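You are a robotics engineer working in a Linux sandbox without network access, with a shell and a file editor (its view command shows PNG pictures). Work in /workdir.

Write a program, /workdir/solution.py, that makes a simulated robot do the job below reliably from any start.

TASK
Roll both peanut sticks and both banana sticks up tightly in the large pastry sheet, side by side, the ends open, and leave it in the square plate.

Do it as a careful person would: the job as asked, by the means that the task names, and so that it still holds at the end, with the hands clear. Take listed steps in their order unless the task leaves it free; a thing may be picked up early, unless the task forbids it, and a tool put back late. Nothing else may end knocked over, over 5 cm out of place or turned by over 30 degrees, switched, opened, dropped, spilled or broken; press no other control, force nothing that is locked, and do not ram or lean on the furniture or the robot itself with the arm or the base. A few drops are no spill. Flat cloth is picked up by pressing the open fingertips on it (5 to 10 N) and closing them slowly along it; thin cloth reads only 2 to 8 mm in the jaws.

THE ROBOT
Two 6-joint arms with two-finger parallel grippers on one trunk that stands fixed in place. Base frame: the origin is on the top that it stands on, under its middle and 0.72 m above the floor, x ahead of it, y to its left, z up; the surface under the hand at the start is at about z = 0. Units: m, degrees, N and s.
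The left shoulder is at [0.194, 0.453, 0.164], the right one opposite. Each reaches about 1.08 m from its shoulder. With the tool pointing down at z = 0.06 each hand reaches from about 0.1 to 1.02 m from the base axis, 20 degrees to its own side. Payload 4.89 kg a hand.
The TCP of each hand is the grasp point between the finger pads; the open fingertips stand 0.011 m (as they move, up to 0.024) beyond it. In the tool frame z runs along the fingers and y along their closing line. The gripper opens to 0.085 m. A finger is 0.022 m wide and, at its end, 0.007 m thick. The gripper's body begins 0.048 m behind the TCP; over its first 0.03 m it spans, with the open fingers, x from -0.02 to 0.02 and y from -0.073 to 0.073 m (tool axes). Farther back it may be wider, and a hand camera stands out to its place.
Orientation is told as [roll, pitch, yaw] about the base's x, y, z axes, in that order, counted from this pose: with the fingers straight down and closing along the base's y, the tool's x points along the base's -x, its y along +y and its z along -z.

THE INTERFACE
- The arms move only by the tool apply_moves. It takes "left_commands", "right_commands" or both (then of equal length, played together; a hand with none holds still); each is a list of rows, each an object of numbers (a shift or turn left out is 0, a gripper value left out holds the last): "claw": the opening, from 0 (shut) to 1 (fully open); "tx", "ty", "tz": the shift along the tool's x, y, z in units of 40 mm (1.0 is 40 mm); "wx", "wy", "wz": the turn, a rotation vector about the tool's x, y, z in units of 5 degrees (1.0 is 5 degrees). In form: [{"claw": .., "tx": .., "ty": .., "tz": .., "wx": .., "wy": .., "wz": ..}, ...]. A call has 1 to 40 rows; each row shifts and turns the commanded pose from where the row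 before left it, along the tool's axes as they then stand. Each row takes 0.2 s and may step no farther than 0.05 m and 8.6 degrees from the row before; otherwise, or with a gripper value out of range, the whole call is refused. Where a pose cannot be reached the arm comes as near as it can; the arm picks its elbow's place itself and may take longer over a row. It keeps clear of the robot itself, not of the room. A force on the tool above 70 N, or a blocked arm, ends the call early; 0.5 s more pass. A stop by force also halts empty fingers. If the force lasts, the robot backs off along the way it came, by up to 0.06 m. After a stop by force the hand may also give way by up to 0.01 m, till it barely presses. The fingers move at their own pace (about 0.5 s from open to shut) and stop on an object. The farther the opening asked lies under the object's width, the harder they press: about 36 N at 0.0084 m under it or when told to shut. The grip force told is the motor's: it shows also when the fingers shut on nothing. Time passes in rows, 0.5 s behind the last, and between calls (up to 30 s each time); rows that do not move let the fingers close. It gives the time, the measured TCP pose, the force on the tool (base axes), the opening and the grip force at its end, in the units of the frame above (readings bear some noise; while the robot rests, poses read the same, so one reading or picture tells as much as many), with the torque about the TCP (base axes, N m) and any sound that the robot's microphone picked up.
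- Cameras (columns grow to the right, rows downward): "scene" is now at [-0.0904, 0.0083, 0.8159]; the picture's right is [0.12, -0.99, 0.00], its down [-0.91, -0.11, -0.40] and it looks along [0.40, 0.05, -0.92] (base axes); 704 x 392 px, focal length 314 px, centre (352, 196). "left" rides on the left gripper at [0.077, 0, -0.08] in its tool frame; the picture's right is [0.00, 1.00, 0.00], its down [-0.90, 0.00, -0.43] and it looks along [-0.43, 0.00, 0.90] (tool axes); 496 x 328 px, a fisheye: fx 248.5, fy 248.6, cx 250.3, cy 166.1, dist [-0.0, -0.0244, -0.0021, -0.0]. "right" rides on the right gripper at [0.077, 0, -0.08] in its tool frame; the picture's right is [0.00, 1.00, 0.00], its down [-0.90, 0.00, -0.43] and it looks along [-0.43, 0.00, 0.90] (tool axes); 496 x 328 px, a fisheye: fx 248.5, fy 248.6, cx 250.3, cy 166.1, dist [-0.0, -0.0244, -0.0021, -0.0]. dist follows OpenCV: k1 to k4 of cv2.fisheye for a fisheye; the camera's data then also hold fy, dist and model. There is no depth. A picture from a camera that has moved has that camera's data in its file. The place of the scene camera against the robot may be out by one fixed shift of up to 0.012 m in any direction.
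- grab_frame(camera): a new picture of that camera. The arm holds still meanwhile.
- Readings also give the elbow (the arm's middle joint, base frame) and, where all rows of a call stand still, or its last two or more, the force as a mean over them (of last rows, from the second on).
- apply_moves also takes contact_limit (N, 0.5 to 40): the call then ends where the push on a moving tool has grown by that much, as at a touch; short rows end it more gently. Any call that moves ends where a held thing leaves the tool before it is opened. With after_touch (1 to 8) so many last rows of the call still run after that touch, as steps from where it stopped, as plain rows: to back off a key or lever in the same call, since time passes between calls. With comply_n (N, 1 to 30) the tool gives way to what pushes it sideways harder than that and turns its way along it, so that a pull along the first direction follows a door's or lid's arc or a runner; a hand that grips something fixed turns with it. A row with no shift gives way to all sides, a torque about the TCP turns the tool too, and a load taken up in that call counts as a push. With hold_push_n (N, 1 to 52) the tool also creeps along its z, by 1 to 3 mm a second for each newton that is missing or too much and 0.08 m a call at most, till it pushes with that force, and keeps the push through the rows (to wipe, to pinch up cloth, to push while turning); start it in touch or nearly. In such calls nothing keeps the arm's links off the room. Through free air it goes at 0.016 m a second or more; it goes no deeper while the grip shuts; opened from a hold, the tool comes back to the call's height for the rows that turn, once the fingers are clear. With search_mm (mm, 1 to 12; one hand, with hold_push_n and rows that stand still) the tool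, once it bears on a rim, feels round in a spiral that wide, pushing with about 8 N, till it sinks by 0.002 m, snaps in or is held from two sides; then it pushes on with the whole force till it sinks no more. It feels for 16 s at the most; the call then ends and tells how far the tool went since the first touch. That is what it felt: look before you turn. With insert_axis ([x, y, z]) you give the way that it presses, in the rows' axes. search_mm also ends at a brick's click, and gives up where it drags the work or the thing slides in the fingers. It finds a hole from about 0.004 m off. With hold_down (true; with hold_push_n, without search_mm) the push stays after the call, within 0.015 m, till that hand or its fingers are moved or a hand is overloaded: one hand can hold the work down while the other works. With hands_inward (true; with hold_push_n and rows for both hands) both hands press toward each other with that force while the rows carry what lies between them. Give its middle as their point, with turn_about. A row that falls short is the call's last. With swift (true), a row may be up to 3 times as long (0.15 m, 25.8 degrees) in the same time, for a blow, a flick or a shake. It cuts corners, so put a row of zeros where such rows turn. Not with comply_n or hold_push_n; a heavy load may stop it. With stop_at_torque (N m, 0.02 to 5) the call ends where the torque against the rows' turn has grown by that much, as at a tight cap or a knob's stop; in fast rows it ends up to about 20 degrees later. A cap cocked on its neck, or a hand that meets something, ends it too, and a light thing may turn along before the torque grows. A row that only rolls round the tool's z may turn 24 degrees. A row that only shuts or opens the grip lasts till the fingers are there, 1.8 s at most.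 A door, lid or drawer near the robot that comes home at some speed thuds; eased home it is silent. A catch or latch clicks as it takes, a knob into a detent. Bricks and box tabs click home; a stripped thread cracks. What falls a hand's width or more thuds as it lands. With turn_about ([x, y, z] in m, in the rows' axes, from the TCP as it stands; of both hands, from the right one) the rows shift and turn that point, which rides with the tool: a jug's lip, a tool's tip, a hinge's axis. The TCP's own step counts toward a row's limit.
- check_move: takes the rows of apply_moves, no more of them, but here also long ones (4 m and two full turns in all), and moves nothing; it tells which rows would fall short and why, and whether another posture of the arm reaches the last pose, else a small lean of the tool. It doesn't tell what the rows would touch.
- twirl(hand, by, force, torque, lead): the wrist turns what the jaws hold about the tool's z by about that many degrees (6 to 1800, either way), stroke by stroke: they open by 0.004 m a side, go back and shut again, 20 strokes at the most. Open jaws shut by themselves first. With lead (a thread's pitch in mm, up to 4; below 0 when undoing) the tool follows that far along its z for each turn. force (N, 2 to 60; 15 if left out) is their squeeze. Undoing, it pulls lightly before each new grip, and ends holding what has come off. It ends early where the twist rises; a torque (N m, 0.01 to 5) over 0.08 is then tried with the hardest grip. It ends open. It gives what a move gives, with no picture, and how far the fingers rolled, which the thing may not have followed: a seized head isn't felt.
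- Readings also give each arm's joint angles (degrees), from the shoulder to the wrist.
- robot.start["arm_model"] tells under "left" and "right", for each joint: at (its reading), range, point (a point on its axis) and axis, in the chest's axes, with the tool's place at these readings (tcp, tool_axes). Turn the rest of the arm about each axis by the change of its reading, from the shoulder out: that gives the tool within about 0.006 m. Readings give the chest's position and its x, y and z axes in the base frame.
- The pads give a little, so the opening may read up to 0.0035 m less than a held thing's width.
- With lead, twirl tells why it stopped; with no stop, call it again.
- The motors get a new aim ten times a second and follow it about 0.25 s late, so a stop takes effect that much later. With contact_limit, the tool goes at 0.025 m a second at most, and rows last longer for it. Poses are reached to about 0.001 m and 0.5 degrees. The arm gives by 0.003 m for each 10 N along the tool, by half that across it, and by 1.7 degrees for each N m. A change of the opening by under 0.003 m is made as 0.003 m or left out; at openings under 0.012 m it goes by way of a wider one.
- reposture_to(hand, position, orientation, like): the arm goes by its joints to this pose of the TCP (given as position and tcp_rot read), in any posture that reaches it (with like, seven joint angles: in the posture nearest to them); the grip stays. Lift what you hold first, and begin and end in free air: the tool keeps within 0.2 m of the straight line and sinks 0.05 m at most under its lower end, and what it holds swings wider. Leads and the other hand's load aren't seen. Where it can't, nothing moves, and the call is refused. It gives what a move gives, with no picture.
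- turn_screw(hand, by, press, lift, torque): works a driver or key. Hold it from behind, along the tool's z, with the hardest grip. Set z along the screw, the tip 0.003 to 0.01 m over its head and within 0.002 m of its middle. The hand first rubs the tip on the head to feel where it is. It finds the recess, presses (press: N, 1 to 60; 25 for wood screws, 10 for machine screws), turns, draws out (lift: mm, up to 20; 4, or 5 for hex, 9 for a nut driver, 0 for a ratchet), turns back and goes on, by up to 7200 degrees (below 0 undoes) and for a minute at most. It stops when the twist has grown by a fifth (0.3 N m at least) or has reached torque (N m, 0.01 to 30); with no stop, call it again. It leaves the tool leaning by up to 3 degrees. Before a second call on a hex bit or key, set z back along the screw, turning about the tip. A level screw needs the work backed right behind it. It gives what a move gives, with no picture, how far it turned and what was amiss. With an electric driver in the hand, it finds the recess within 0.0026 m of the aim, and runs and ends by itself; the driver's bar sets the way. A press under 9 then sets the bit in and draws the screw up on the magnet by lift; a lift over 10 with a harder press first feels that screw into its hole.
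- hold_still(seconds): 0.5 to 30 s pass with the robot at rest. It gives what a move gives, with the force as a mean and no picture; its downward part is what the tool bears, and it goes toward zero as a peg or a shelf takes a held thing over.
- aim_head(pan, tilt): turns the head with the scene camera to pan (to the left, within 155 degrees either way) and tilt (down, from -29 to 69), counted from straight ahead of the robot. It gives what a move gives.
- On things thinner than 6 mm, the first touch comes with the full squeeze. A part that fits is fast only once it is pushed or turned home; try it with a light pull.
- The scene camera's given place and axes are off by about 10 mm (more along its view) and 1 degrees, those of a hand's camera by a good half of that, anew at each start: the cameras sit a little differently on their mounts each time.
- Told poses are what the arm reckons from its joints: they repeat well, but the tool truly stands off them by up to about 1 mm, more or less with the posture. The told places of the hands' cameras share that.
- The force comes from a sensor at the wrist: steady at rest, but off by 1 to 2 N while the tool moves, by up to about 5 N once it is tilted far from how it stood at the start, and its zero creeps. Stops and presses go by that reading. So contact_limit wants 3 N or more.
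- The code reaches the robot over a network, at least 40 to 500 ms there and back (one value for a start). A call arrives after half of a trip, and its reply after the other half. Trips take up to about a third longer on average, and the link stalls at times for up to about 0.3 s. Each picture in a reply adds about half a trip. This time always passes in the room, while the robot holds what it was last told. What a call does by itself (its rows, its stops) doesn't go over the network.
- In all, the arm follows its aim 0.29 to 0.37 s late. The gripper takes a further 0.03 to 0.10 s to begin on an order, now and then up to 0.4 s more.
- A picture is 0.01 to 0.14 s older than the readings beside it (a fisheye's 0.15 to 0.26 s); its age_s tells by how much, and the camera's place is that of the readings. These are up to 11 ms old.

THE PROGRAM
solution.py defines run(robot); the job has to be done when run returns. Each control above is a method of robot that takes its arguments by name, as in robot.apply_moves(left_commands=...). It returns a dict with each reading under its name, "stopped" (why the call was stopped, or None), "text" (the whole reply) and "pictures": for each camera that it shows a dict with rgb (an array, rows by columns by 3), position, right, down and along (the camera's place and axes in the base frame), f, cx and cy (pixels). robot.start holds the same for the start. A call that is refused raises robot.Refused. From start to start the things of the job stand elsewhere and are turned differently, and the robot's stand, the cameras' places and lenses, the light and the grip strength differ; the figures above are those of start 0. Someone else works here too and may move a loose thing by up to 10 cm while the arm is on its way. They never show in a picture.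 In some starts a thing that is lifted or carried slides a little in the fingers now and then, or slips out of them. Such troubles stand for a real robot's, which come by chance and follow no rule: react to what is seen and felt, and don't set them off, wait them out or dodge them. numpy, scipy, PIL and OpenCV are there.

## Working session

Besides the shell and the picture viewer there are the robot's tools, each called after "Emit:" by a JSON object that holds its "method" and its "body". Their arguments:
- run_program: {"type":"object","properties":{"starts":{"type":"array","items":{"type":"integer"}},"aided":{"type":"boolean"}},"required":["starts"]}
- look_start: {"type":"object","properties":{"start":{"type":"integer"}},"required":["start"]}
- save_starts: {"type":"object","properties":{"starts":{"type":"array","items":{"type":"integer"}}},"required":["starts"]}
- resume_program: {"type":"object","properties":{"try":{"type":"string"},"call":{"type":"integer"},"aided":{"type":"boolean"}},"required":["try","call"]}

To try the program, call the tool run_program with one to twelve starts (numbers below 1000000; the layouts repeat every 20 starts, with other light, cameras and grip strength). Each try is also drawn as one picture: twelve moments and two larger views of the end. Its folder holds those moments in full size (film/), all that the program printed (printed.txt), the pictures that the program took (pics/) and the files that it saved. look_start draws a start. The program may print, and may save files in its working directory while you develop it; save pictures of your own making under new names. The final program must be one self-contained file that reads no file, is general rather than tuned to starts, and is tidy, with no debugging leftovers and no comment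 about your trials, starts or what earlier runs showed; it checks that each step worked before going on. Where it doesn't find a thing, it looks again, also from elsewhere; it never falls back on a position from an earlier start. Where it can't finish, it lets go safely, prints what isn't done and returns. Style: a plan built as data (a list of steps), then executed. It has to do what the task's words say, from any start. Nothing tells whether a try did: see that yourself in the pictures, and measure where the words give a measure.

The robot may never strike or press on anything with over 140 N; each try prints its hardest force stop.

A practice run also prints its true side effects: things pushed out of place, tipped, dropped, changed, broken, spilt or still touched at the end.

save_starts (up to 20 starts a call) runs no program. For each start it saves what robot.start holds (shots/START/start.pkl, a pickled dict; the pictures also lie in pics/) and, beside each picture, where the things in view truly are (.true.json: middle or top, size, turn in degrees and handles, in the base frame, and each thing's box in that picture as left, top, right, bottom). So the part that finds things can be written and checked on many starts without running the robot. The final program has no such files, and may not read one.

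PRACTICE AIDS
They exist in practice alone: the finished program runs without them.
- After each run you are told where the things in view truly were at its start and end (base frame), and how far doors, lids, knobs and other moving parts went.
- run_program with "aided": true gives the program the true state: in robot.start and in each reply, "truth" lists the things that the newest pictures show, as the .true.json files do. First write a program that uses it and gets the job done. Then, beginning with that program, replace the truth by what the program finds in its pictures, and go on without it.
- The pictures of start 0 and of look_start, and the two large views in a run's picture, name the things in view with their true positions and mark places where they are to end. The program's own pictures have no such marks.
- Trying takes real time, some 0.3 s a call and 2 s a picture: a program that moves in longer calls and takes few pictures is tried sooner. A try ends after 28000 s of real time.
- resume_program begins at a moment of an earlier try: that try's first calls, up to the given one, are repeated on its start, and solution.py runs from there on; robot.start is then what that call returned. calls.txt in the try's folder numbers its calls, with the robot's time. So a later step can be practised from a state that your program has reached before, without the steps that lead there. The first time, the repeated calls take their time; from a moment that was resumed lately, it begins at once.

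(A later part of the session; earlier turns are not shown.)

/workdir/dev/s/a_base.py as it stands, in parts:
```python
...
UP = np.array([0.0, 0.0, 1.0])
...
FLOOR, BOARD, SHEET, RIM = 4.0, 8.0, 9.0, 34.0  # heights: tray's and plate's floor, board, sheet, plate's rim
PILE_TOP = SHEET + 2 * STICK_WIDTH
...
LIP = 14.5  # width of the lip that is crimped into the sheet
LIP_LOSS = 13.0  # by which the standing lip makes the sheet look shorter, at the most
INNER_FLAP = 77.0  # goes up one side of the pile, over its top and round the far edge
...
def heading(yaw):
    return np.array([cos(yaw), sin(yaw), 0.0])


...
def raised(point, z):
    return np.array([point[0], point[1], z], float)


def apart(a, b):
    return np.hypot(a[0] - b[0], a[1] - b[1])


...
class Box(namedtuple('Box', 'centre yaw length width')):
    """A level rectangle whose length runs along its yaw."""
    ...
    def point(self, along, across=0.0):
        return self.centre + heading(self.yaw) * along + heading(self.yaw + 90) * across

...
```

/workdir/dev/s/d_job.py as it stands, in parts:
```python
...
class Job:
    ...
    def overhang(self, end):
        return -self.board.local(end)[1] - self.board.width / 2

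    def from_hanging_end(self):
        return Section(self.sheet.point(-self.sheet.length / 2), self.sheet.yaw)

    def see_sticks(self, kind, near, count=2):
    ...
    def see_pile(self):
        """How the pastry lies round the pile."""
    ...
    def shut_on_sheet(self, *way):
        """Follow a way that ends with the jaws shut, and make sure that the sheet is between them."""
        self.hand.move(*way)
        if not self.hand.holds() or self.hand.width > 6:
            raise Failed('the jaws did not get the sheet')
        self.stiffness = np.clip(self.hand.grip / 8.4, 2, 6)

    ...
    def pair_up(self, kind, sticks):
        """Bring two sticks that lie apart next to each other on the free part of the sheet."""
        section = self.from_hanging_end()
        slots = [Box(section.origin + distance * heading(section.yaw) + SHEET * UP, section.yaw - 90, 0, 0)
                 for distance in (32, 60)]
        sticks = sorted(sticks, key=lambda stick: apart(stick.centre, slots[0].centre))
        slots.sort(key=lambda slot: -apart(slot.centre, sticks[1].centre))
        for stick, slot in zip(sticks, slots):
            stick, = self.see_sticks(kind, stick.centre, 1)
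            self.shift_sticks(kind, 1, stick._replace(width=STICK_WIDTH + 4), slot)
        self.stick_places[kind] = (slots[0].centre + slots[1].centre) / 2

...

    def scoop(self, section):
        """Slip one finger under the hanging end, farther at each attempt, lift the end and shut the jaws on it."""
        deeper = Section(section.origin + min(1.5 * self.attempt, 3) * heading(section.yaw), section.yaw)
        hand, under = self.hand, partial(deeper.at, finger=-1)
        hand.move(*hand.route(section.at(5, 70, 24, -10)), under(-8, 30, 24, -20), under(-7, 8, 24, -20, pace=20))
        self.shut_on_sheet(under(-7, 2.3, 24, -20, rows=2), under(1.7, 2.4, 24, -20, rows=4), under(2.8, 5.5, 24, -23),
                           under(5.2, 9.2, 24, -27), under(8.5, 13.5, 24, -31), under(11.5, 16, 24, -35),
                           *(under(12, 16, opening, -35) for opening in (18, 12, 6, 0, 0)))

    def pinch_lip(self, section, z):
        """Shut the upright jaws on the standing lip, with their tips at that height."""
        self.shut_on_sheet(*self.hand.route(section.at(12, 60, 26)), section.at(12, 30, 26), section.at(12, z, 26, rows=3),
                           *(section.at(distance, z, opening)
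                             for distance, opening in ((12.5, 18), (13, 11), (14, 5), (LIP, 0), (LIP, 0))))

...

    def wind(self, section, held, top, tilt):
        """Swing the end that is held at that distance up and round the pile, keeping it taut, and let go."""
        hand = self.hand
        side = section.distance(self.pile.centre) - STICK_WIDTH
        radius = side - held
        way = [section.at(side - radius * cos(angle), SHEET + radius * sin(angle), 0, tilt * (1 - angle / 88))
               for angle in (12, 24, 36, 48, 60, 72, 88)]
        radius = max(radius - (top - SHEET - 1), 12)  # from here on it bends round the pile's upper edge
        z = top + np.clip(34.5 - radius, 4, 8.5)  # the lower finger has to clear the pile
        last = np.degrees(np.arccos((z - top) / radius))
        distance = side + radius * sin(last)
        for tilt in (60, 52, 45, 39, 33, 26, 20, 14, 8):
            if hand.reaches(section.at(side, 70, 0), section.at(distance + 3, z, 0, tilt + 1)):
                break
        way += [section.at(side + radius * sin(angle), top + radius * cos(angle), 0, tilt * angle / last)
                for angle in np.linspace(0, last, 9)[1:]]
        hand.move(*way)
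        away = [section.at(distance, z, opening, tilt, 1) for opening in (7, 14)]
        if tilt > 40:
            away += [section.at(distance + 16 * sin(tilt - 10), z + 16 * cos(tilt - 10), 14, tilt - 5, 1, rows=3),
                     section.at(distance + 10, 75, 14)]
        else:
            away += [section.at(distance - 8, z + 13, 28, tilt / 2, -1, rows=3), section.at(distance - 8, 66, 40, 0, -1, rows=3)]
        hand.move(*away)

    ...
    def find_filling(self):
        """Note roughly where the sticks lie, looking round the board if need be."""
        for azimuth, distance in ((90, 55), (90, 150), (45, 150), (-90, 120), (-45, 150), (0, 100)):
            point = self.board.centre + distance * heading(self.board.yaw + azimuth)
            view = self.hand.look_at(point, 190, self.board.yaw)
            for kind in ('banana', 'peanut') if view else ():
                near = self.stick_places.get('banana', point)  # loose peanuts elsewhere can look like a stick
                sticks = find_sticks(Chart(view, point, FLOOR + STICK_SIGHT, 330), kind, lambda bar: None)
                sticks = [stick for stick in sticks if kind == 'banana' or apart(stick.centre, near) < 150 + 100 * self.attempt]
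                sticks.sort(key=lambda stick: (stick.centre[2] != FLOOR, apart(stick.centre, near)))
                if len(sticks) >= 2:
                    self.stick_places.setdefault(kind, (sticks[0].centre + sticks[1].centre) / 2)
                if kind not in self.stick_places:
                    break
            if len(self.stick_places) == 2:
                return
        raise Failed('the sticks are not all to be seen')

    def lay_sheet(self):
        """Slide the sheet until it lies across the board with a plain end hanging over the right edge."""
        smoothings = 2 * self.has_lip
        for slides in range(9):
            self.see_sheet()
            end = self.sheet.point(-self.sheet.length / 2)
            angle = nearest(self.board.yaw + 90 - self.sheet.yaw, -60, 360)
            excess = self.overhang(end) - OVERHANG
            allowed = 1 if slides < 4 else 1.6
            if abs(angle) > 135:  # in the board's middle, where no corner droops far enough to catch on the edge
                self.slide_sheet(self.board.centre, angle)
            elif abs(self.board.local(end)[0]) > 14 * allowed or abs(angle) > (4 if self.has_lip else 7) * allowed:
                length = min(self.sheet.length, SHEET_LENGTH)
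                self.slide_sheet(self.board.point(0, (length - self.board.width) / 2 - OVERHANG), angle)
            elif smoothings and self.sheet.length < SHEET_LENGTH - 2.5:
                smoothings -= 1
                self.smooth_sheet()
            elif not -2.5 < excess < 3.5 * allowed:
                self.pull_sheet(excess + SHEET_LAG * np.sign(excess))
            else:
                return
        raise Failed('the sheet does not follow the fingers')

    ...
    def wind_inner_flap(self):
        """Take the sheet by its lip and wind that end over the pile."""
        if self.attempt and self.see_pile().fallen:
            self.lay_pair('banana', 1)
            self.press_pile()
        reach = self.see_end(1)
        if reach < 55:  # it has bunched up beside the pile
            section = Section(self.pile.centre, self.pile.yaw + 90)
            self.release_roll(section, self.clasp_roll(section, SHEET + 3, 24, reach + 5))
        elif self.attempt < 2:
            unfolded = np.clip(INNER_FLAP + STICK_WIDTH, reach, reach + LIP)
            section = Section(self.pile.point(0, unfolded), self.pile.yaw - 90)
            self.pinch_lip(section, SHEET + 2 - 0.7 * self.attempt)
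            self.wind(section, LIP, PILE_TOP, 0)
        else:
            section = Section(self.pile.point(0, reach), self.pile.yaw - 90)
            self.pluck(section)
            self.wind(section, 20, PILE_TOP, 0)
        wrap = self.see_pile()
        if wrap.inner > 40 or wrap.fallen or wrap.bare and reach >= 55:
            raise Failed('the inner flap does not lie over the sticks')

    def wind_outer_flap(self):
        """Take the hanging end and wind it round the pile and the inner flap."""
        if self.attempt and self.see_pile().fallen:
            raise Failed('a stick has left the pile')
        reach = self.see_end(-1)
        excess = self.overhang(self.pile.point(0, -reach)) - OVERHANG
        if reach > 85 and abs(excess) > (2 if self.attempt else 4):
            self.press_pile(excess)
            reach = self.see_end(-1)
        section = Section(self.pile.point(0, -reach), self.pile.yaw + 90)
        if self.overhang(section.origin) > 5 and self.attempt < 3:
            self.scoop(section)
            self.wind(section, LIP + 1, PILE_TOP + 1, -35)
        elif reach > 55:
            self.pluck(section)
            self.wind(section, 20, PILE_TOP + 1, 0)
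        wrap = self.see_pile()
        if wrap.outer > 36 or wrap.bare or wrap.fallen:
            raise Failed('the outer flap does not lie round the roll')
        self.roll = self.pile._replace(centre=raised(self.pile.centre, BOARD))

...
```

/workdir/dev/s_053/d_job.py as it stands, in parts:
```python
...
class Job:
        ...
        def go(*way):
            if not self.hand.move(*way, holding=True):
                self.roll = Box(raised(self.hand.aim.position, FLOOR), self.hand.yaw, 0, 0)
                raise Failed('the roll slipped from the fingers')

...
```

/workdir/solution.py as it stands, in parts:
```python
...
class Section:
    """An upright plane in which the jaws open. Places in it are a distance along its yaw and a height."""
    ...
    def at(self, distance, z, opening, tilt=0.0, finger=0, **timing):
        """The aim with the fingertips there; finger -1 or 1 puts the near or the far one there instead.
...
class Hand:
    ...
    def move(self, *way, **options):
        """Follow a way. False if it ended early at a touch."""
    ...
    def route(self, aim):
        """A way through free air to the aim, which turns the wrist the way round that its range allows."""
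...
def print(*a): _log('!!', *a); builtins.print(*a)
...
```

```bash
cd /workdir; python3 - <<'E'
p='/workdir/dev/s/d_job.py'; s=open(p).read()
old=s[s.index("    def scoop("):s.index("        hand.move(*hand.route(section.at(5, 70, 24, -10))")]
new='''    def scoop(self, end, yaw):
        """Slip one finger under the hanging end, lift it and shut the jaws on it; returns the plane of that move."""
        section = Section(end + min(0.7 + 1.5 * self.attempt, 3.5) * heading(yaw), yaw)  # deeper at each attempt
        hand, under = self.hand, partial(section.at, finger=-1)
'''
s=s.replace(old,new)
s=s.replace('''for opening in (18, 12, 6, 0, 0)))
''','''for opening in (18, 12, 6, 0, 0)))
        return section
''')
s=s.replace('''        section = self.from_hanging_end()
        self.scoop(section)
''','''        section = self.scoop(self.plain_end(), self.sheet.yaw)
''')
s=s.replace('''    def from_hanging_end(self):
        return Section(self.sheet.point(-self.sheet.length / 2), self.sheet.yaw)
''','''    def plain_end(self):
        return self.sheet.point(-self.sheet.length / 2)
''')
s=s.replace('''        section = self.from_hanging_end()
        slots = [Box(section.origin + distance * heading(section.yaw) + SHEET * UP, section.yaw - 90, 0, 0)
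                 for distance in (32, 60)]
''','''        slots = [Box(raised(self.plain_end() + distance * heading(self.sheet.yaw), SHEET), self.sheet.yaw - 90, 0, 0)
                 for distance in (32, 60)]
''')
s=s.replace("            end = self.sheet.point(-self.sheet.length / 2)\n","            end = self.plain_end()\n")
old=s[s.index("        section = Section(self.pile.point(0, -reach), self.pile.yaw + 90)"):s.index("        wrap = self.see_pile()\n        if wrap.outer > 36")]
new='''        end, yaw = self.pile.point(0, -reach), self.pile.yaw + 90
        if self.overhang(end) > 5 and self.attempt < 3:
            self.wind(self.scoop(end, yaw), LIP + 0.5, PILE_TOP + 1, -35)
        elif reach > 55:
            self.wind(self.pluck(end, yaw), LOOP, PILE_TOP + 1, 0)
'''
s=s.replace(old,new)
s=s.replace('''            section = Section(self.pile.point(0, reach), self.pile.yaw - 90)
            self.pluck(section)
            self.wind(section, 20, PILE_TOP, 0)
''','''            self.wind(self.pluck(self.pile.point(0, reach), self.pile.yaw - 90), LOOP, PILE_TOP, 0)
''')
s=s.replace('''            section = Section(self.pile.point(0, unfolded), self.pile.yaw - 90)
            self.pinch_lip(section, SHEET + 2 - 0.7 * self.attempt)
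            self.wind(section, LIP, PILE_TOP, 0)
''','''            self.wind(self.pinch_lip(self.pile.point(0, unfolded), self.pile.yaw - 90), LIP, PILE_TOP, 0)
''')
old=s[s.index("    def pinch_lip("):s.index("    def wind(")]
new='''    def pinch_lip(self, end, yaw):
        """Shut the upright jaws on the root of the standing lip; returns the plane of that move."""
        section, z = Section(end, yaw), SHEET + 2 - 0.7 * self.attempt
        closing = ((12.5, 18), (13, 11), (14, 5), (LIP, 0), (LIP, 0))
        self.shut_on_sheet(*self.hand.route(section.at(12, 60, 26)), section.at(12, 30, 26),
                           section.at(12, z, 26, rows=3),
                           *(section.at(distance, z, opening) for distance, opening in closing))
        return section

    def pluck(self, end, yaw):
        """Push an end that lies flat into a loop with one finger and shut on that; returns the plane of that move."""
        section = Section(end, yaw)
        hand, outer = self.hand, partial(section.at, finger=-1)
        hand.move(*hand.route(outer(-4, 60, 40, -4)), outer(-4, 14, 40, -4), outer(-4, BOARD, 40, -4, rows=2))
        hand.move(hand.aim._replace(position=hand.aim.position + 12 * heading(yaw), rows=4), hold_push_n=3)
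        closing = ((8, 40), (10, 30), (12, 20), (14, 12), (16, 7), (18, 3), (LOOP, 0), (LOOP, 0))
        self.shut_on_sheet(*(outer(distance, SHEET + 0.7, opening) for distance, opening in closing))
        return section

'''
s=s.replace(old,new)
s=s.replace('''        """Swing the end that is held at that distance up and round the pile, keeping it taut, and let go."""''','''        """Swing the end that is held at that distance up and round the pile, as far as it reaches, and let go."""''')
s=s.replace('''            away += [section.at(distance - 8, z + 13, 28, tilt / 2, -1, rows=3), section.at(distance - 8, 66, 40, 0, -1, rows=3)]''','''            away += [section.at(distance - 8, z + 13, 28, tilt / 2, -1, rows=3),
                     section.at(distance - 8, 66, 40, 0, -1, rows=3)]''')
s=s.replace('''                sticks = [stick for stick in sticks if kind == 'banana' or apart(stick.centre, near) < 150 + 100 * self.attempt]
''','''                if kind == 'peanut':
                    sticks = [stick for stick in sticks if apart(stick.centre, near) < 150 + 100 * self.attempt]
''')
open(p,'w').write(s)
p='/workdir/dev/s/a_base.py'; s=open(p).read()
s=s.replace("LIP_LOSS = ","LOOP = 20.0  # length of sheet that goes into the jaws when a flat end is plucked up\nLIP_LOSS = ")
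open(p,'w').write(s)
E
dev/b.sh final; awk 'length>120{print FILENAME":"FNR": "length}' solution.py; python3 - <<'E'
import ast,re
src=open('/workdir/solution.py').read(); t=ast.parse(src)
names=[]
for n in ast.walk(t):
    if isinstance(n,(ast.FunctionDef,ast.ClassDef)): names.append(n.name)
    if isinstance(n,ast.Name) and isinstance(n.ctx,ast.Store): names.append(n.id)
    if isinstance(n,ast.alias): names.append(n.asname or n.name)
    if isinstance(n,ast.Attribute) and isinstance(n.ctx,ast.Store): names.append(n.attr)
print([n for n in set(names) if len(re.findall(r'\b'+re.escape(n)+r'\b',src))<2])
for f in ast.walk(t):
    if isinstance(f,ast.FunctionDef):
        used={n.id for n in ast.walk(f) if isinstance(n,ast.Name) and isinstance(n.ctx,ast.Load)}
        st={n.id for n in ast.walk(f) if isinstance(n,ast.Name) and isinstance(n.ctx,ast.Store)}|{a.arg for a in f.args.args}
        if st-used-{'_','self'}: print(f.name,st-used)
E
grep -n "from_hanging_end" solution.py
```

```text
1247 ../../solution.py
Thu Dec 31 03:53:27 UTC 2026
['moves', 'run']
lay_pair {'moves'}
```

```bash
cd /workdir && ls dev dev/s && cat dev/b.sh && wc -l dev/s/* && cat dev/s/a_base.py dev/s/b_vision.py
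```

```text
dev:
b.sh
brief.py
cam.py
carry.py
cmp.py
dents.py
e1.py
e10.py
e11.py
e12.py
e13.py
e14.py
e15.py
e16.py
e17.py
e18.py
e19.py
e2.py
e20.py
e21.py
e22.py
e23.py
e24.py
e25.py
e26.py
e27.py
e28.py
e29.py
e3.py
e4.py
e5.py
e6.py
e7.py
e8.py
e9.py
ends.sh
endview.py
g1.py
g2.py
g3.py
g4.py
g5.py
g6.py
g7.py
l.sh
last.sh
lib.py
lip.py
lips.py
log.sh
marg.py
mk.sh
ops.py
p
pile.py
r.py
reg.py
reg2.py
reg3.py
s
s_046
s_050
s_053
s_066
s_072
s_078
sheet.py
side.py
stk.py
sum.py
t1.py
tm.py
tr.py
turns.py
two.sh
tz.py
v.sh
wb.py

dev/s:
_resume.py
a_base.py
b_vision.py
c_hand.py
d_job.py
hook.py
x1.py
x2.py
x3.py
x4.py
x5.py
#!/bin/bash
# b.sh [final]: build solution.py
cd /workdir/dev/s; if [ "$1" = final ]; then cat a_base.py b_vision.py c_hand.py d_job.py; else cat a_base.py b_vision.py c_hand.py d_job.py hook.py "$@"; fi > ../../solution.py
python3 -m py_compile ../../solution.py && (python3 -m pyflakes ../../solution.py 2>/dev/null; wc -l ../../solution.py; date)
   14 dev/s/_resume.py
  109 dev/s/a_base.py
  330 dev/s/b_vision.py
  172 dev/s/c_hand.py
  636 dev/s/d_job.py
   74 dev/s/hook.py
    9 dev/s/x1.py
   12 dev/s/x2.py
   17 dev/s/x3.py
    6 dev/s/x4.py
    8 dev/s/x5.py
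 1387 total
"""Roll two peanut sticks and two banana sticks up in a pastry sheet and leave the roll in the plate.

The left hand does the work and finds things with its own camera. It lays the sheet so that one end
hangs over the board's edge, crimps a lip into the other, piles the four sticks side by side across
it, winds both ends round them and carries the roll to the plate.

Lengths are in mm, angles in degrees and forces in N; places are given in the base frame.
"""
import re
from collections import namedtuple
from functools import partial
from itertools import combinations_with_replacement, product

import cv2
import numpy as np
from scipy.optimize import least_squares
from scipy.spatial.transform import Rotation

UP = np.array([0.0, 0.0, 1.0])
POINTING_DOWN = np.diag([-1.0, 1.0, -1.0])
OPEN = 85.0
HEAD_ASIDE = {'pan': 60, 'tilt': 60}

SHEET_LENGTH, STICK_LENGTH, STICK_WIDTH = 198.0, 95.0, 16.0
STICK_GRIP = {'peanut': 15.5, 'banana': 15.0}  # opening for each stick at which the jaws hold it gently
STICK_SIGHT = 12.0  # height of the part of a stick that a camera sees from above
FLOOR, BOARD, SHEET, RIM = 4.0, 8.0, 9.0, 34.0  # heights: tray's and plate's floor, board, sheet, plate's rim
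PILE_TOP = SHEET + 2 * STICK_WIDTH
OVERHANG = 11.5  # of the sheet over the board's edge, enough to get a finger under it
SHEET_LAG = 3.0  # by which the sheet stays behind fingertips that drag it
LIP = 14.5  # width of the lip that is crimped into the sheet
LOOP = 20.0  # length of sheet that goes into the jaws when a flat end is plucked up
LIP_LOSS = 13.0  # by which the standing lip makes the sheet look shorter, at the most
INNER_FLAP = 77.0  # goes up one side of the pile, over its top and round the far edge
WIPE = 25.0  # distance from the roll's middle at which a finger wipes the outer flap down
LOOSE = 38.0  # opening that folds the pastry to the sticks but does not press them
ROLL_WIDTH = 34.8  # between jaws that hold it
ROLL_HOLD = 4.0  # height of the fingertips over the underside of the roll that they carry
WIDEST_ROLL = 56.0  # a wider one has come open


class Failed(Exception):
    """A step could not be done."""


# ---------------------------------------------------------------------------------------- geometry

def sin(angle):
    return np.sin(np.radians(angle))


def cos(angle):
    return np.cos(np.radians(angle))


def heading(yaw):
    return np.array([cos(yaw), sin(yaw), 0.0])


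def bearing(vector):
    return np.degrees(np.arctan2(vector[1], vector[0]))


def nearest(angle, to, period=180):
    """The angle that equals the given one, but for whole periods, and lies nearest to another."""
    return to + (angle - to + period / 2) % period - period / 2


def raised(point, z):
    return np.array([point[0], point[1], z], float)


def apart(a, b):
    return np.hypot(a[0] - b[0], a[1] - b[1])


def turn(axis, angle):
    return Rotation.from_rotvec(np.asarray(axis, float) * np.radians(angle)).as_matrix()


class Box(namedtuple('Box', 'centre yaw length width')):
    """A level rectangle whose length runs along its yaw."""

    def local(self, points):
        """Coordinates of the points along and across the box."""
        offset = np.asarray(points)[..., :2] - self.centre[:2]
        return offset @ heading(self.yaw)[:2], offset @ heading(self.yaw + 90)[:2]

    def point(self, along, across=0.0):
        return self.centre + heading(self.yaw) * along + heading(self.yaw + 90) * across

    def outside(self, points):
        """How far the points lie outside the outline; below zero within it."""
        along, across = self.local(points)
        return np.maximum(abs(along) - self.length / 2, abs(across) - self.width / 2)

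    def facing(self, yaw):
        """The same rectangle, with that side as its length which runs nearest to the yaw."""
        new = nearest(self.yaw, yaw, 90)
        if round((new - self.yaw) / 90) % 2:
            return Box(self.centre, new, self.width, self.length)
        return self._replace(yaw=new)


def box_around(points, z):
    centre, (length, width), yaw = cv2.minAreaRect(np.float32(points[:, :2]))
    box = Box(raised(centre, z), yaw, length, width)
    return box if length >= width else box.facing(yaw + 90)


# ------------------------------------------------------------------------------------------ vision

def is_green(hue, saturation, value):
    return saturation * (1 - abs(hue - 120) / 60) > np.where(value > 0.97, 0.045, 0.13)


# Tests on hue (degrees), saturation and value (0 to 1). Glare washes colours out, hence the second bounds.
COLOURS = {
    'board': lambda h, s, v: is_green(h, s, v) & (v > 0.15),
    'plate': lambda h, s, v: (abs(h - 197) < 19) & (s > 0.35) & (v > 0.2),
    'tray': lambda h, s, v: (abs(h - 255) < 32) & (s > 0.1) & (s < 0.62) & (v > 0.15),
    'peanut': lambda h, s, v: (abs(h - 23) < 11) & (s > 0.38) & (v > 0.2),
    'banana': lambda h, s, v: (abs(h - 50) < 14) & (s > np.where(v > 0.97, 0.24, 0.3)) & (v > 0.25),
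    'sheet': lambda h, s, v: (s < np.where(abs(h - 60) < 45, 0.33, 0.16)) & ~is_green(h, s, v) & (v > 0.33),
}
BOARD_RED_TO_BLUE = 0.79  # in the light for which these tests are made


def balanced(rgb, warmth):
    """The colours without a cast that has multiplied red by the warmth and divided blue by it."""
    gains = warmth ** np.array([-1.0, 0.0, 1.0])
    brightest, ceiling = rgb.max(2, keepdims=True), 1
    if warmth > 1:  # bright colours may be clipped, and more green or blue would tint them
        ceiling = np.where(brightest < 0.8, 1, np.where(rgb[..., :1] > 0.95 * brightest, brightest, rgb))
    return np.float32(np.minimum(rgb * gains / gains.min(), ceiling))


class View:
    """A picture and the place of its camera, corrected by a shift and a turn in the camera's axes."""

    def __init__(self, picture, mount=np.zeros(6), warmth=1.0, hidden=()):
        self.picture, self.warmth, self.hidden = picture, warmth, hidden
        told = np.array([picture['right'], picture['down'], picture['along']], float).T
        self.origin = np.array(picture['position']) * 1000 + told @ mount[:3]
        self.axes = told @ Rotation.from_rotvec(np.radians(mount[3:])).as_matrix()
        self.focal = np.array([picture['f'], picture.get('fy', picture['f'])])
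        self.middle = np.array([picture['cx'], picture['cy']])
        self.angles = np.linspace(0, 1.45, 600)
        if picture.get('model') == 'fisheye':
            self.radii = self.angles * np.polyval([*picture['dist'][::-1], 1], self.angles ** 2)
        else:
            self.radii = np.tan(self.angles)

    def pixels(self, points):
        seen = (points - self.origin) @ self.axes
        aside = np.hypot(seen[..., 0], seen[..., 1]) + 1e-9
        radius = np.interp(np.arctan2(aside, seen[..., 2]), self.angles, self.radii)
        return self.middle + self.focal * seen[..., :2] * (radius / aside)[..., None]

    def points(self, pixels, z):
        """Where the rays through the pixels meet the level z."""
        flat = (pixels - self.middle) / self.focal
        radius = np.hypot(flat[..., 0], flat[..., 1]) + 1e-9
        angle = np.interp(radius, self.radii, self.angles)
        rays = np.concatenate([flat * (np.sin(angle) / radius)[..., None], np.cos(angle)[..., None]], -1)
        rays = rays @ self.axes.T
        return self.origin + rays * ((z - self.origin[2]) / rays[..., 2])[..., None]

    def visible(self):
        """The pixels that show the room: inside the lens's circle and not behind a finger."""
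        rows, columns = self.picture['rgb'].shape[:2]
        mask = np.zeros((rows, columns), np.uint8)
        mask[1:-1, 1:-1] = 1
        if self.picture.get('model') == 'fisheye':
            y, x = np.mgrid[:rows, :columns]
            mask[np.hypot(x - self.middle[0], y - self.middle[1]) > 0.98 * columns / 2] = 0
        for corners in self.hidden:
            cv2.fillConvexPoly(mask, cv2.convexHull(np.int32(self.pixels(corners))), 0)
        return mask


class Chart:
    """A view redrawn from straight above at the level z, one pixel to the mm, sorted by colour."""

    def __init__(self, view, centre, z, reach=200):
        self.view, self.z = view, z
        self.corner = np.asarray(centre[:2], float) - reach
        x, y = np.mgrid[:2 * reach, :2 * reach]
        self.places = np.dstack([x + self.corner[0], y + self.corner[1], np.full(x.shape, z)])
        source = np.float32(view.pixels(self.places))
        smooth = cv2.GaussianBlur(balanced(view.picture['rgb'] / 255, view.warmth), (0, 0), 0.7)
        self.rgb = cv2.remap(smooth, source, None, cv2.INTER_LINEAR)
        self.hsv = cv2.cvtColor(self.rgb, cv2.COLOR_RGB2HSV)
        self.visible = cv2.remap(view.visible(), source, None, cv2.INTER_NEAREST) > 0

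    def mask(self, *colours):
        return np.any([COLOURS[colour](*cv2.split(self.hsv)) for colour in colours], 0) & self.visible

    def pastry(self):
        """The mask of the sheet and its filling, without the pale fringe that runs along the board's edge."""
        mask = np.uint8(self.mask('sheet', 'peanut', 'banana'))
        return cv2.morphologyEx(mask, cv2.MORPH_OPEN, np.ones((3, 3))) > 0

    def patches(self, mask, least, close=3, thin=3):
        """The mask's patches of at least that area, with gaps closed and slivers cut; largest first."""
        mask = np.uint8(mask)
        for operation, size in ((cv2.MORPH_CLOSE, close), (cv2.MORPH_OPEN, thin)):
            mask = cv2.morphologyEx(mask, operation, cv2.getStructuringElement(cv2.MORPH_ELLIPSE, (size, size)))
        _, labels, stats, _ = cv2.connectedComponentsWithStats(mask)
        areas = stats[:, cv2.CC_STAT_AREA]
        return [labels == i for i in np.argsort(-areas) if i and areas[i] >= least]

    def outline(self, patch):
        """The points of the patch's outer edge, where that is really seen."""
        contours, _ = cv2.findContours(np.uint8(patch), cv2.RETR_EXTERNAL, cv2.CHAIN_APPROX_NONE)
        y, x = max(contours, key=len)[:, 0].T
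        clear = cv2.erode(np.uint8(self.visible), np.ones((7, 7)), borderValue=0)[x, y] > 0
        return self.places[x[clear], y[clear]]

    def seen_whole(self, patch):
        return cv2.erode(np.uint8(self.visible), np.ones((5, 5)), borderValue=0)[patch].all()


def warmth_of(chart, board):
    """How much redder than usual the purest green round a roughly known board looks, or None if there is none."""
    red, green, blue = chart.rgb[(board.outside(chart.places) < 0) & chart.visible].T + 0.01
    impurity = (red + blue) / green
    pure = (impurity < min(np.percentile(impurity, 20), 1.7)) & (green > blue) if len(green) else []
    return np.sqrt(np.median(red[pure] / blue[pure]) / BOARD_RED_TO_BLUE) if np.sum(pure) > 1000 else None


def spot_board(chart):
    """The board roughly, from the green that shows on both sides of the sheet, or None."""
    greens = [chart.places[patch] for patch in chart.patches(chart.mask('board'), 1500, thin=9)]
    for first, second in combinations_with_replacement(greens, 2):
        box = box_around(np.vstack([first, second]), BOARD)
        if 170 < box.width and box.length < 250:
            return box.facing(0)
    return None


def board_outline(chart):
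    """The outline of the board together with the sheet on it, or None."""
    green = chart.mask('board')
    for patch in chart.patches(chart.mask('board', 'sheet'), 15000, close=5, thin=15):
        box = box_around(chart.places[patch], chart.z)
        if 0.1 < green[patch].mean() < 0.8 and 150 < box.width and box.length < 300:
            return chart.outline(patch)
    return None


def find_board(chart, board):
    """Where a board of known size now lies, or None."""
    outline = board_outline(chart)
    if outline is None:
        return None
    rough = box_around(outline, BOARD)

    def made(x):
        return board._replace(centre=raised(x, BOARD), yaw=x[2])

    fit = min((least_squares(lambda x: made(x).outside(outline), [*box.centre[:2], nearest(box.yaw, 0, 90)],
                             loss='cauchy') for box in (board, rough)), key=lambda fit: fit.cost)
    return made(fit.x) if np.mean(abs(fit.fun) < 4) > 0.5 else None


def calibrate(views, near):
    """How the camera truly sits on the hand, and the board: what makes all views agree. Else None."""
    sights = []
    for view in views:
        outline = board_outline(Chart(view, near, BOARD))
        if outline is not None:
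            rough = box_around(outline, BOARD).facing(0)
            along, across = rough.local(outline)
            straight = (abs(along) < rough.length / 2 - 10) | (abs(across) < rough.width / 2 - 10)
            sights.append((view.picture, view.pixels(outline[straight][::3])))
    if len(sights) < 3:
        return None

    def board(x):
        return Box(raised(x[6:], BOARD), *x[8:])

    def misses(x):
        outlines = [View(picture, x[:6]).points(pixels, BOARD) for picture, pixels in sights]
        return np.concatenate([board(x).outside(np.vstack(outlines)), x[:3] / 4, x[3:6] / 0.4])

    fit = least_squares(misses, [0] * 6 + [*rough.centre[:2], *rough[1:]], loss='soft_l1')
    return (fit.x[:6], board(fit.x)) if np.median(abs(fit.fun)) < 1 else None


def pastry_outline(chart, near, within=70):
    """The outline of the largest piece of pastry near a point, with whatever lies on it, or None."""
    for patch in chart.patches(chart.pastry(), 3500, close=9, thin=13):
        points = chart.places[patch]
        if np.hypot(*(points - near)[:, :2].T).min() < within and chart.mask('sheet')[patch].mean() > 0.5:
            outline = chart.outline(patch)
            if len(outline) > 200:
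                return outline
    return None


def long_sides(outline):
    """The strip between the two parallel lines on which most of an outline lies."""
    middle = outline.mean(0)
    best = (0, None)
    for yaw in np.arange(0, 180, 1.0):
        votes, edges = np.histogram((outline - middle) @ heading(yaw + 90), np.arange(-150, 151))
        votes = np.convolve(votes, [1, 2, 2, 1], 'same')
        low, high = np.argmax(votes[:140]), 160 + np.argmax(votes[160:])
        if votes[low] * votes[high] > best[0]:
            centre = middle + heading(yaw + 90) * (edges[low] + edges[high]) / 2
            best = (votes[low] * votes[high], Box(centre, yaw, 0, high - low))
    rough = best[1]
    sides = outline[abs(abs(rough.local(outline)[1]) - rough.width / 2) < 4]

    def made(x):
        return Box(rough.point(0, x[0]), x[1], 0, x[2])

    return made(least_squares(lambda x: abs(made(x).local(sides)[1]) - x[2] / 2, [0, rough.yaw, rough.width],
                              loss='cauchy', f_scale=0.7).x)


def with_ends(strip, outline):
    """The strip cut off where its middle line leaves the outline, or None if an end is hidden."""
    along, across = strip.local(outline)
    ends = [along[(abs(across) < 14) & (along * side > 0)] for side in (-1, 1)]
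    if min(map(len, ends)) < 10:
        return None
    low, high = map(np.median, ends)
    return strip._replace(centre=strip.point((low + high) / 2), length=high - low)


def find_sheet(chart, near, yaw):
    """The spread sheet, turned to point along that yaw, and whether its rear and its front end show a lip; or None."""
    outline = pastry_outline(chart, near)
    sheet = None if outline is None else with_ends(long_sides(outline), outline)
    if sheet is None or not (105 < sheet.width < 145 and 160 < sheet.length < 225):
        return None
    sheet = sheet._replace(yaw=nearest(sheet.yaw, yaw))
    along, across = sheet.local(outline)
    lips = []  # a lip stands farther in at its middle than near its corners
    for side in (-1, 1):
        corners = side * along[(side * along > 60) & (abs(abs(across) - 0.38 * sheet.width) < 8)]
        lips.append(len(corners) > 0 and np.median(corners) > sheet.length / 2 + 3.5)
    return sheet, *lips


def find_roll(chart, near, within):
    """The rolled-up sheet at its whole width, with any flap or stick that has come loose, or None."""
    for patch in chart.patches(chart.pastry(), 3500, close=7, thin=25):
        outline = chart.outline(patch)
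        if chart.seen_whole(patch) and apart(outline.mean(0), near) < within:
            roll = with_ends(long_sides(outline), outline)
            if roll and roll.width > 30 and 100 < roll.length < 155:
                low, high = np.percentile(roll.local(outline)[1], [4, 96])
                return roll._replace(centre=roll.point(0, (low + high) / 2), width=high - low)
    return None


def find_plate(chart):
    """The plate's rim, fitted as a square with rounded corners, or None."""
    for patch in chart.patches(chart.mask('plate'), 15000, close=5, thin=9):
        outline = chart.outline(patch)
        hull = cv2.convexHull(np.float32(outline[:, :2]))
        outline = outline[[cv2.pointPolygonTest(hull, tuple(point), True) < 3 for point in outline[:, :2]]]

        def misses(x):
            along, across = Box(raised(x, 0), x[2], 0, 0).local(outline)
            return (abs(along) ** x[4] + abs(across) ** x[4]) ** (1 / x[4]) - x[3] / 2

        rough = box_around(outline, chart.z)
        fit = min((least_squares(misses, [*rough.centre[:2], yaw, rough.length, 3], loss='cauchy', f_scale=2,
                                 bounds=([-np.inf] * 4 + [2.3], [np.inf] * 4 + [8])) for yaw in (0, 30, 60)),
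                  key=lambda fit: fit.cost)
        if 200 < fit.x[3] < 340 and np.mean(abs(fit.fun) < 4) > 0.7:
            return Box(raised(fit.x, FLOOR), nearest(fit.x[2], 0, 90), fit.x[3], fit.x[3])
    return None


def plate_contents(chart, plate):
    """The points of the plate's well on which something lies."""
    well = np.hypot(*plate.local(chart.places)) < 0.36 * plate.length
    patches = chart.patches(well & chart.visible & ~chart.mask('plate'), 150, thin=5)
    return chart.places[np.any(patches, 0)] if patches else np.zeros((0, 3))


def stick_from(points):
    """The straight bar that a cloud of points makes."""
    middle = points.mean(0)
    direction = np.linalg.eigh(np.cov(points[:, :2].T))[1][:, 1]
    bar = Box(middle, nearest(bearing(direction), 0), 0, 0)
    along, across = bar.local(points)
    low, high = np.percentile(along, [1, 99])
    return Box(bar.point((low + high) / 2), bar.yaw, (high - low) / 0.98, across.std() * 12 ** 0.5)


def two_sticks_from(points):
    """The two bars that best make up a cloud of points."""
    along, across = stick_from(points).local(points)
    choices = []
    for first in (across > 0, along > 0, along * across > 0):
        for _ in range(5):
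            if not 0.2 < first.mean() < 0.8:
                break
            bars = [stick_from(points[first]), stick_from(points[~first])]
            out = [bar._replace(length=STICK_LENGTH - STICK_WIDTH, width=0).outside(points) for bar in bars]
            first = out[0] < out[1]
        else:
            choices.append((np.mean(np.minimum(*out) ** 2), bars))
    return min(choices, key=lambda choice: choice[0])[1] if choices else []


def ground_under(chart, stick):
    """The height of what a stick lies on, told from the colour around it."""
    ring = (abs(stick.outside(chart.places) - 6) < 3) & chart.visible
    shares = {FLOOR: chart.mask('tray')[ring].mean(), SHEET: chart.mask('board', 'sheet')[ring].mean(), 0.0: 0.2}
    return max(shares, key=shares.get)


def find_sticks(chart, kind, ground_at):
    """All sticks of a kind that lie wholly in view; their centres are given on the ground under them."""
    bars = []
    for patch in chart.patches(chart.mask(kind), 600, close=7, thin=7):
        if chart.seen_whole(patch):
            points = chart.places[patch]
            whole = stick_from(points)
            single = whole.width < 1.5 * STICK_WIDTH and whole.length < 1.25 * STICK_LENGTH
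            bars += [whole] if single else two_sticks_from(points)
    # A part of something longer in the same colours, such as a wooden handle, is no stick.
    longer = [patch for patch in chart.patches(chart.mask('peanut', 'banana'), 600, close=9, thin=5)
              if not chart.seen_whole(patch) or box_around(chart.places[patch], 0).length > 1.3 * STICK_LENGTH]
    sticks = []
    for bar in bars:
        if 0.82 < bar.length / STICK_LENGTH < 1.25 and 0.55 < bar.width / STICK_WIDTH < 1.5:
            ground = ground_at(bar) or ground_under(chart, bar)
            if ground or not any((bar.outside(chart.places[patch]) < 0).any() for patch in longer):
                centre = chart.view.points(chart.view.pixels(bar.centre), ground + STICK_SIGHT)
                sticks.append(bar._replace(centre=raised(centre, ground)))
    return sticks
```

```bash
cd /workdir && cat dev/s/c_hand.py && grep -n "moves" dev/s/d_job.py
```

```text
# ------------------------------------------------------------------------------------------ motion

# A pose of the TCP and an opening, to be reached in at least so many rows of at most so many mm.
Aim = namedtuple('Aim', 'position axes opening rows pace', defaults=(OPEN, 1, 40.0))


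def pointing(yaw, lean=0.0):
    """The tool's axes with the fingers down; a lean tips the hand's body along the yaw."""
    return turn(UP, yaw) @ turn([0, 1, 0], lean) @ POINTING_DOWN


def finger_reach(opening):
    """How far the fingertips, which swing on links, stand beyond the TCP."""
    return np.sqrt(57.1 ** 2 - (opening / 2 - 5) ** 2) - 32.5


def tips_at(point, axes, opening, **timing):
    """The aim that puts the middle between the fingertips at the point."""
    return Aim(point - axes[:, 2] * finger_reach(opening), axes, opening, **timing)


def corners_at(point, yaw, lean, opening, **timing):
    """The aim that puts the lowest corners of the leaning fingers on both sides of the point."""
    axes = pointing(yaw, lean)
    return tips_at(point + 3 * heading(yaw) + 11 * axes[:, 0], axes, opening, **timing)


class Section:
    """An upright plane in which the jaws open. Places in it are a distance along its yaw and a height."""

    def __init__(self, origin, yaw):
        self.origin, self.yaw = raised(origin, 0), yaw

    def distance(self, point):
        return (point - self.origin) @ heading(self.yaw)

    def at(self, distance, z, opening, tilt=0.0, finger=0, **timing):
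        """The aim with the fingertips there; finger -1 or 1 puts the near or the far one there instead.

        A tilt tips the hand's body toward larger distances.
        """
        tipped = turn(heading(self.yaw + 90), tilt)
        point = self.origin + distance * heading(self.yaw) + z * UP
        point -= finger * opening / 2 * tipped @ heading(self.yaw)
        return tips_at(point, tipped @ pointing(nearest(self.yaw + 90, -30)), opening, **timing)


def split(start, way):
    """One aim for each row of a way."""
    steps = []
    for aim in way:
        shift = aim.position - start.position
        swing = Rotation.from_matrix(start.axes.T @ aim.axes).as_rotvec(degrees=True)
        most = 23 if np.allclose([*shift, *swing[:2]], 0, atol=1e-7) else 8.4
        count = int(np.ceil(max(aim.rows, np.linalg.norm(shift) / aim.pace, np.linalg.norm(swing) / most) - 1e-6))
        for part in np.arange(1, count + 1) / count:
            axes = start.axes @ Rotation.from_rotvec(swing * part, degrees=True).as_matrix()
            steps.append(Aim(start.position + shift * part, axes, aim.opening))
        start = aim
    return steps


class Hand:
    """One arm, its gripper and its camera."""

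    def __init__(self, robot, side):
        self.robot, self.side = robot, side
        self.mount, self.warmth = np.zeros(6), 1.0  # of its camera
        self.reply = robot.start
        self.aim = self.measured(OPEN)

    @property
    def width(self):
        return self.reply[f'{self.side}_width'] * 1000

    @property
    def grip(self):
        return self.reply[f'{self.side}_finger_force']

    @property
    def yaw(self):
        return nearest(bearing(self.aim.axes[:, 1]) - 90, -50, 360)

    def holds(self):
        return self.grip > 0.7 and self.width > 0.4

    def measured(self, opening):
        axes = Rotation.from_euler('xyz', self.reply[f'{self.side}_tcp_rot'], degrees=True).as_matrix()
        return Aim(np.array(self.reply[f'{self.side}_position']) * 1000, axes @ POINTING_DOWN, opening)

    def commands(self, steps):
        rows = []
        for last, step in zip([self.aim, *steps], steps):
            shift = last.axes.T @ (step.position - last.position) / 40
            swing = Rotation.from_matrix(last.axes.T @ step.axes).as_rotvec(degrees=True) / 5
            values = np.round([*shift, *swing, np.clip(step.opening / OPEN, 0, 1)], 7).tolist()
            rows.append(dict(zip(('tx', 'ty', 'tz', 'wx', 'wy', 'wz', 'claw'), values)))
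        return {f'{self.side}_commands': rows}

    def reaches(self, *way):
        steps = split(self.aim, way)
        steps = steps[::-int(np.ceil(len(steps) / 40))][::-1]
        return 'every row is in reach' in self.robot.check_move(**self.commands(steps))['text']

    def move(self, *way, **options):
        """Follow a way. False if it ended early at a touch."""
        steps = split(self.aim, way)
        for _ in range(12):
            batch, steps = steps[:40], steps[40:]
            self.reply = self.robot.apply_moves(**self.commands(batch), **options)
            stop, short = self.reply['stopped'], 'short by' in self.reply['text']
            row = re.search(r'row (\d+)', stop or '')
            done = min(int(row[1]), len(batch)) if row else len(batch)
            self.settle(batch[done - 1], bool(stop) or short or 'hold_push_n' in options)
            if short:
                raise Failed('a pose was out of reach')
            if stop and 'left the tool' in stop:
                steps = split(self.aim, batch[done:] + steps)
            elif stop and 'contact_limit' in options:
                return False
            elif stop:
                raise Failed(stop)
            if not steps:
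                return True
        raise Failed('the arm keeps stopping')

    def set_jaws(self, *openings):
        """Move the jaws alone: only while the hand stands still do they stop exactly."""
        self.move(*(self.aim._replace(opening=opening, rows=2) for opening in openings))

    def settle(self, aim, interrupted):
        """Keep track of the commanded pose, from which the next rows count."""
        measured = self.measured(aim.opening)
        free = np.linalg.norm(self.reply[f'{self.side}_contact_force']) < 2.5
        astray = (np.linalg.norm(measured.position - aim.position) > 0.9
                  or Rotation.from_matrix(measured.axes.T @ aim.axes).magnitude() > np.radians(0.9))
        self.aim = measured if interrupted or free and astray else aim

    def route(self, aim):
        """A way through free air to the aim, which turns the wrist the way round that its range allows."""
        here = self.aim._replace(opening=aim.opening, rows=1, pace=40.0)
        way = [here._replace(position=raised(here.position, 85))] if here.position[2] < 75 else []
        swing = nearest(bearing(aim.axes[:, 1]) - 90, -50, 360) - self.yaw
        if abs(swing) > 100:
            way += [(way or [here])[0]._replace(axes=turn(UP, swing * part) @ here.axes) for part in (0.5, 1)]
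        return [*way, aim]

    def look(self):
        """A picture from the hand's camera, without the parts that the fingers hide."""
        position, axes = self.aim[:2]
        reach, half = finger_reach(self.width), self.width / 2
        profile = ((0, reach), (9, reach), (-2, reach - 36), (24, reach - 36), (20, -50), (-18, -50))
        fingers = [position + np.array([(x, side * (half + y), z) for x in (-12, 12) for y, z in profile]) @ axes.T
                   for side in (-1, 1)]
        picture = self.robot.grab_frame(camera=self.side)['pictures'][self.side]
        return View(picture, self.mount, self.warmth, fingers)

    def look_from(self, aim):
        """Go there, come to rest and look."""
        self.move(*self.route(aim), aim._replace(rows=2))
        return self.look()

    def look_at(self, point, distance, yaw):
        """Look down on a point, leaning the hand where the arm needs the room; None if out of reach."""
        for lean in (0, 20, 28, 36, 44):
            axes = pointing(yaw, lean)
            aim = Aim(point - axes @ [12, 0, distance], axes)
            if self.reaches(*self.route(aim)):
                return self.look_from(aim)
        return None
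447:        for moves in range(3):
```

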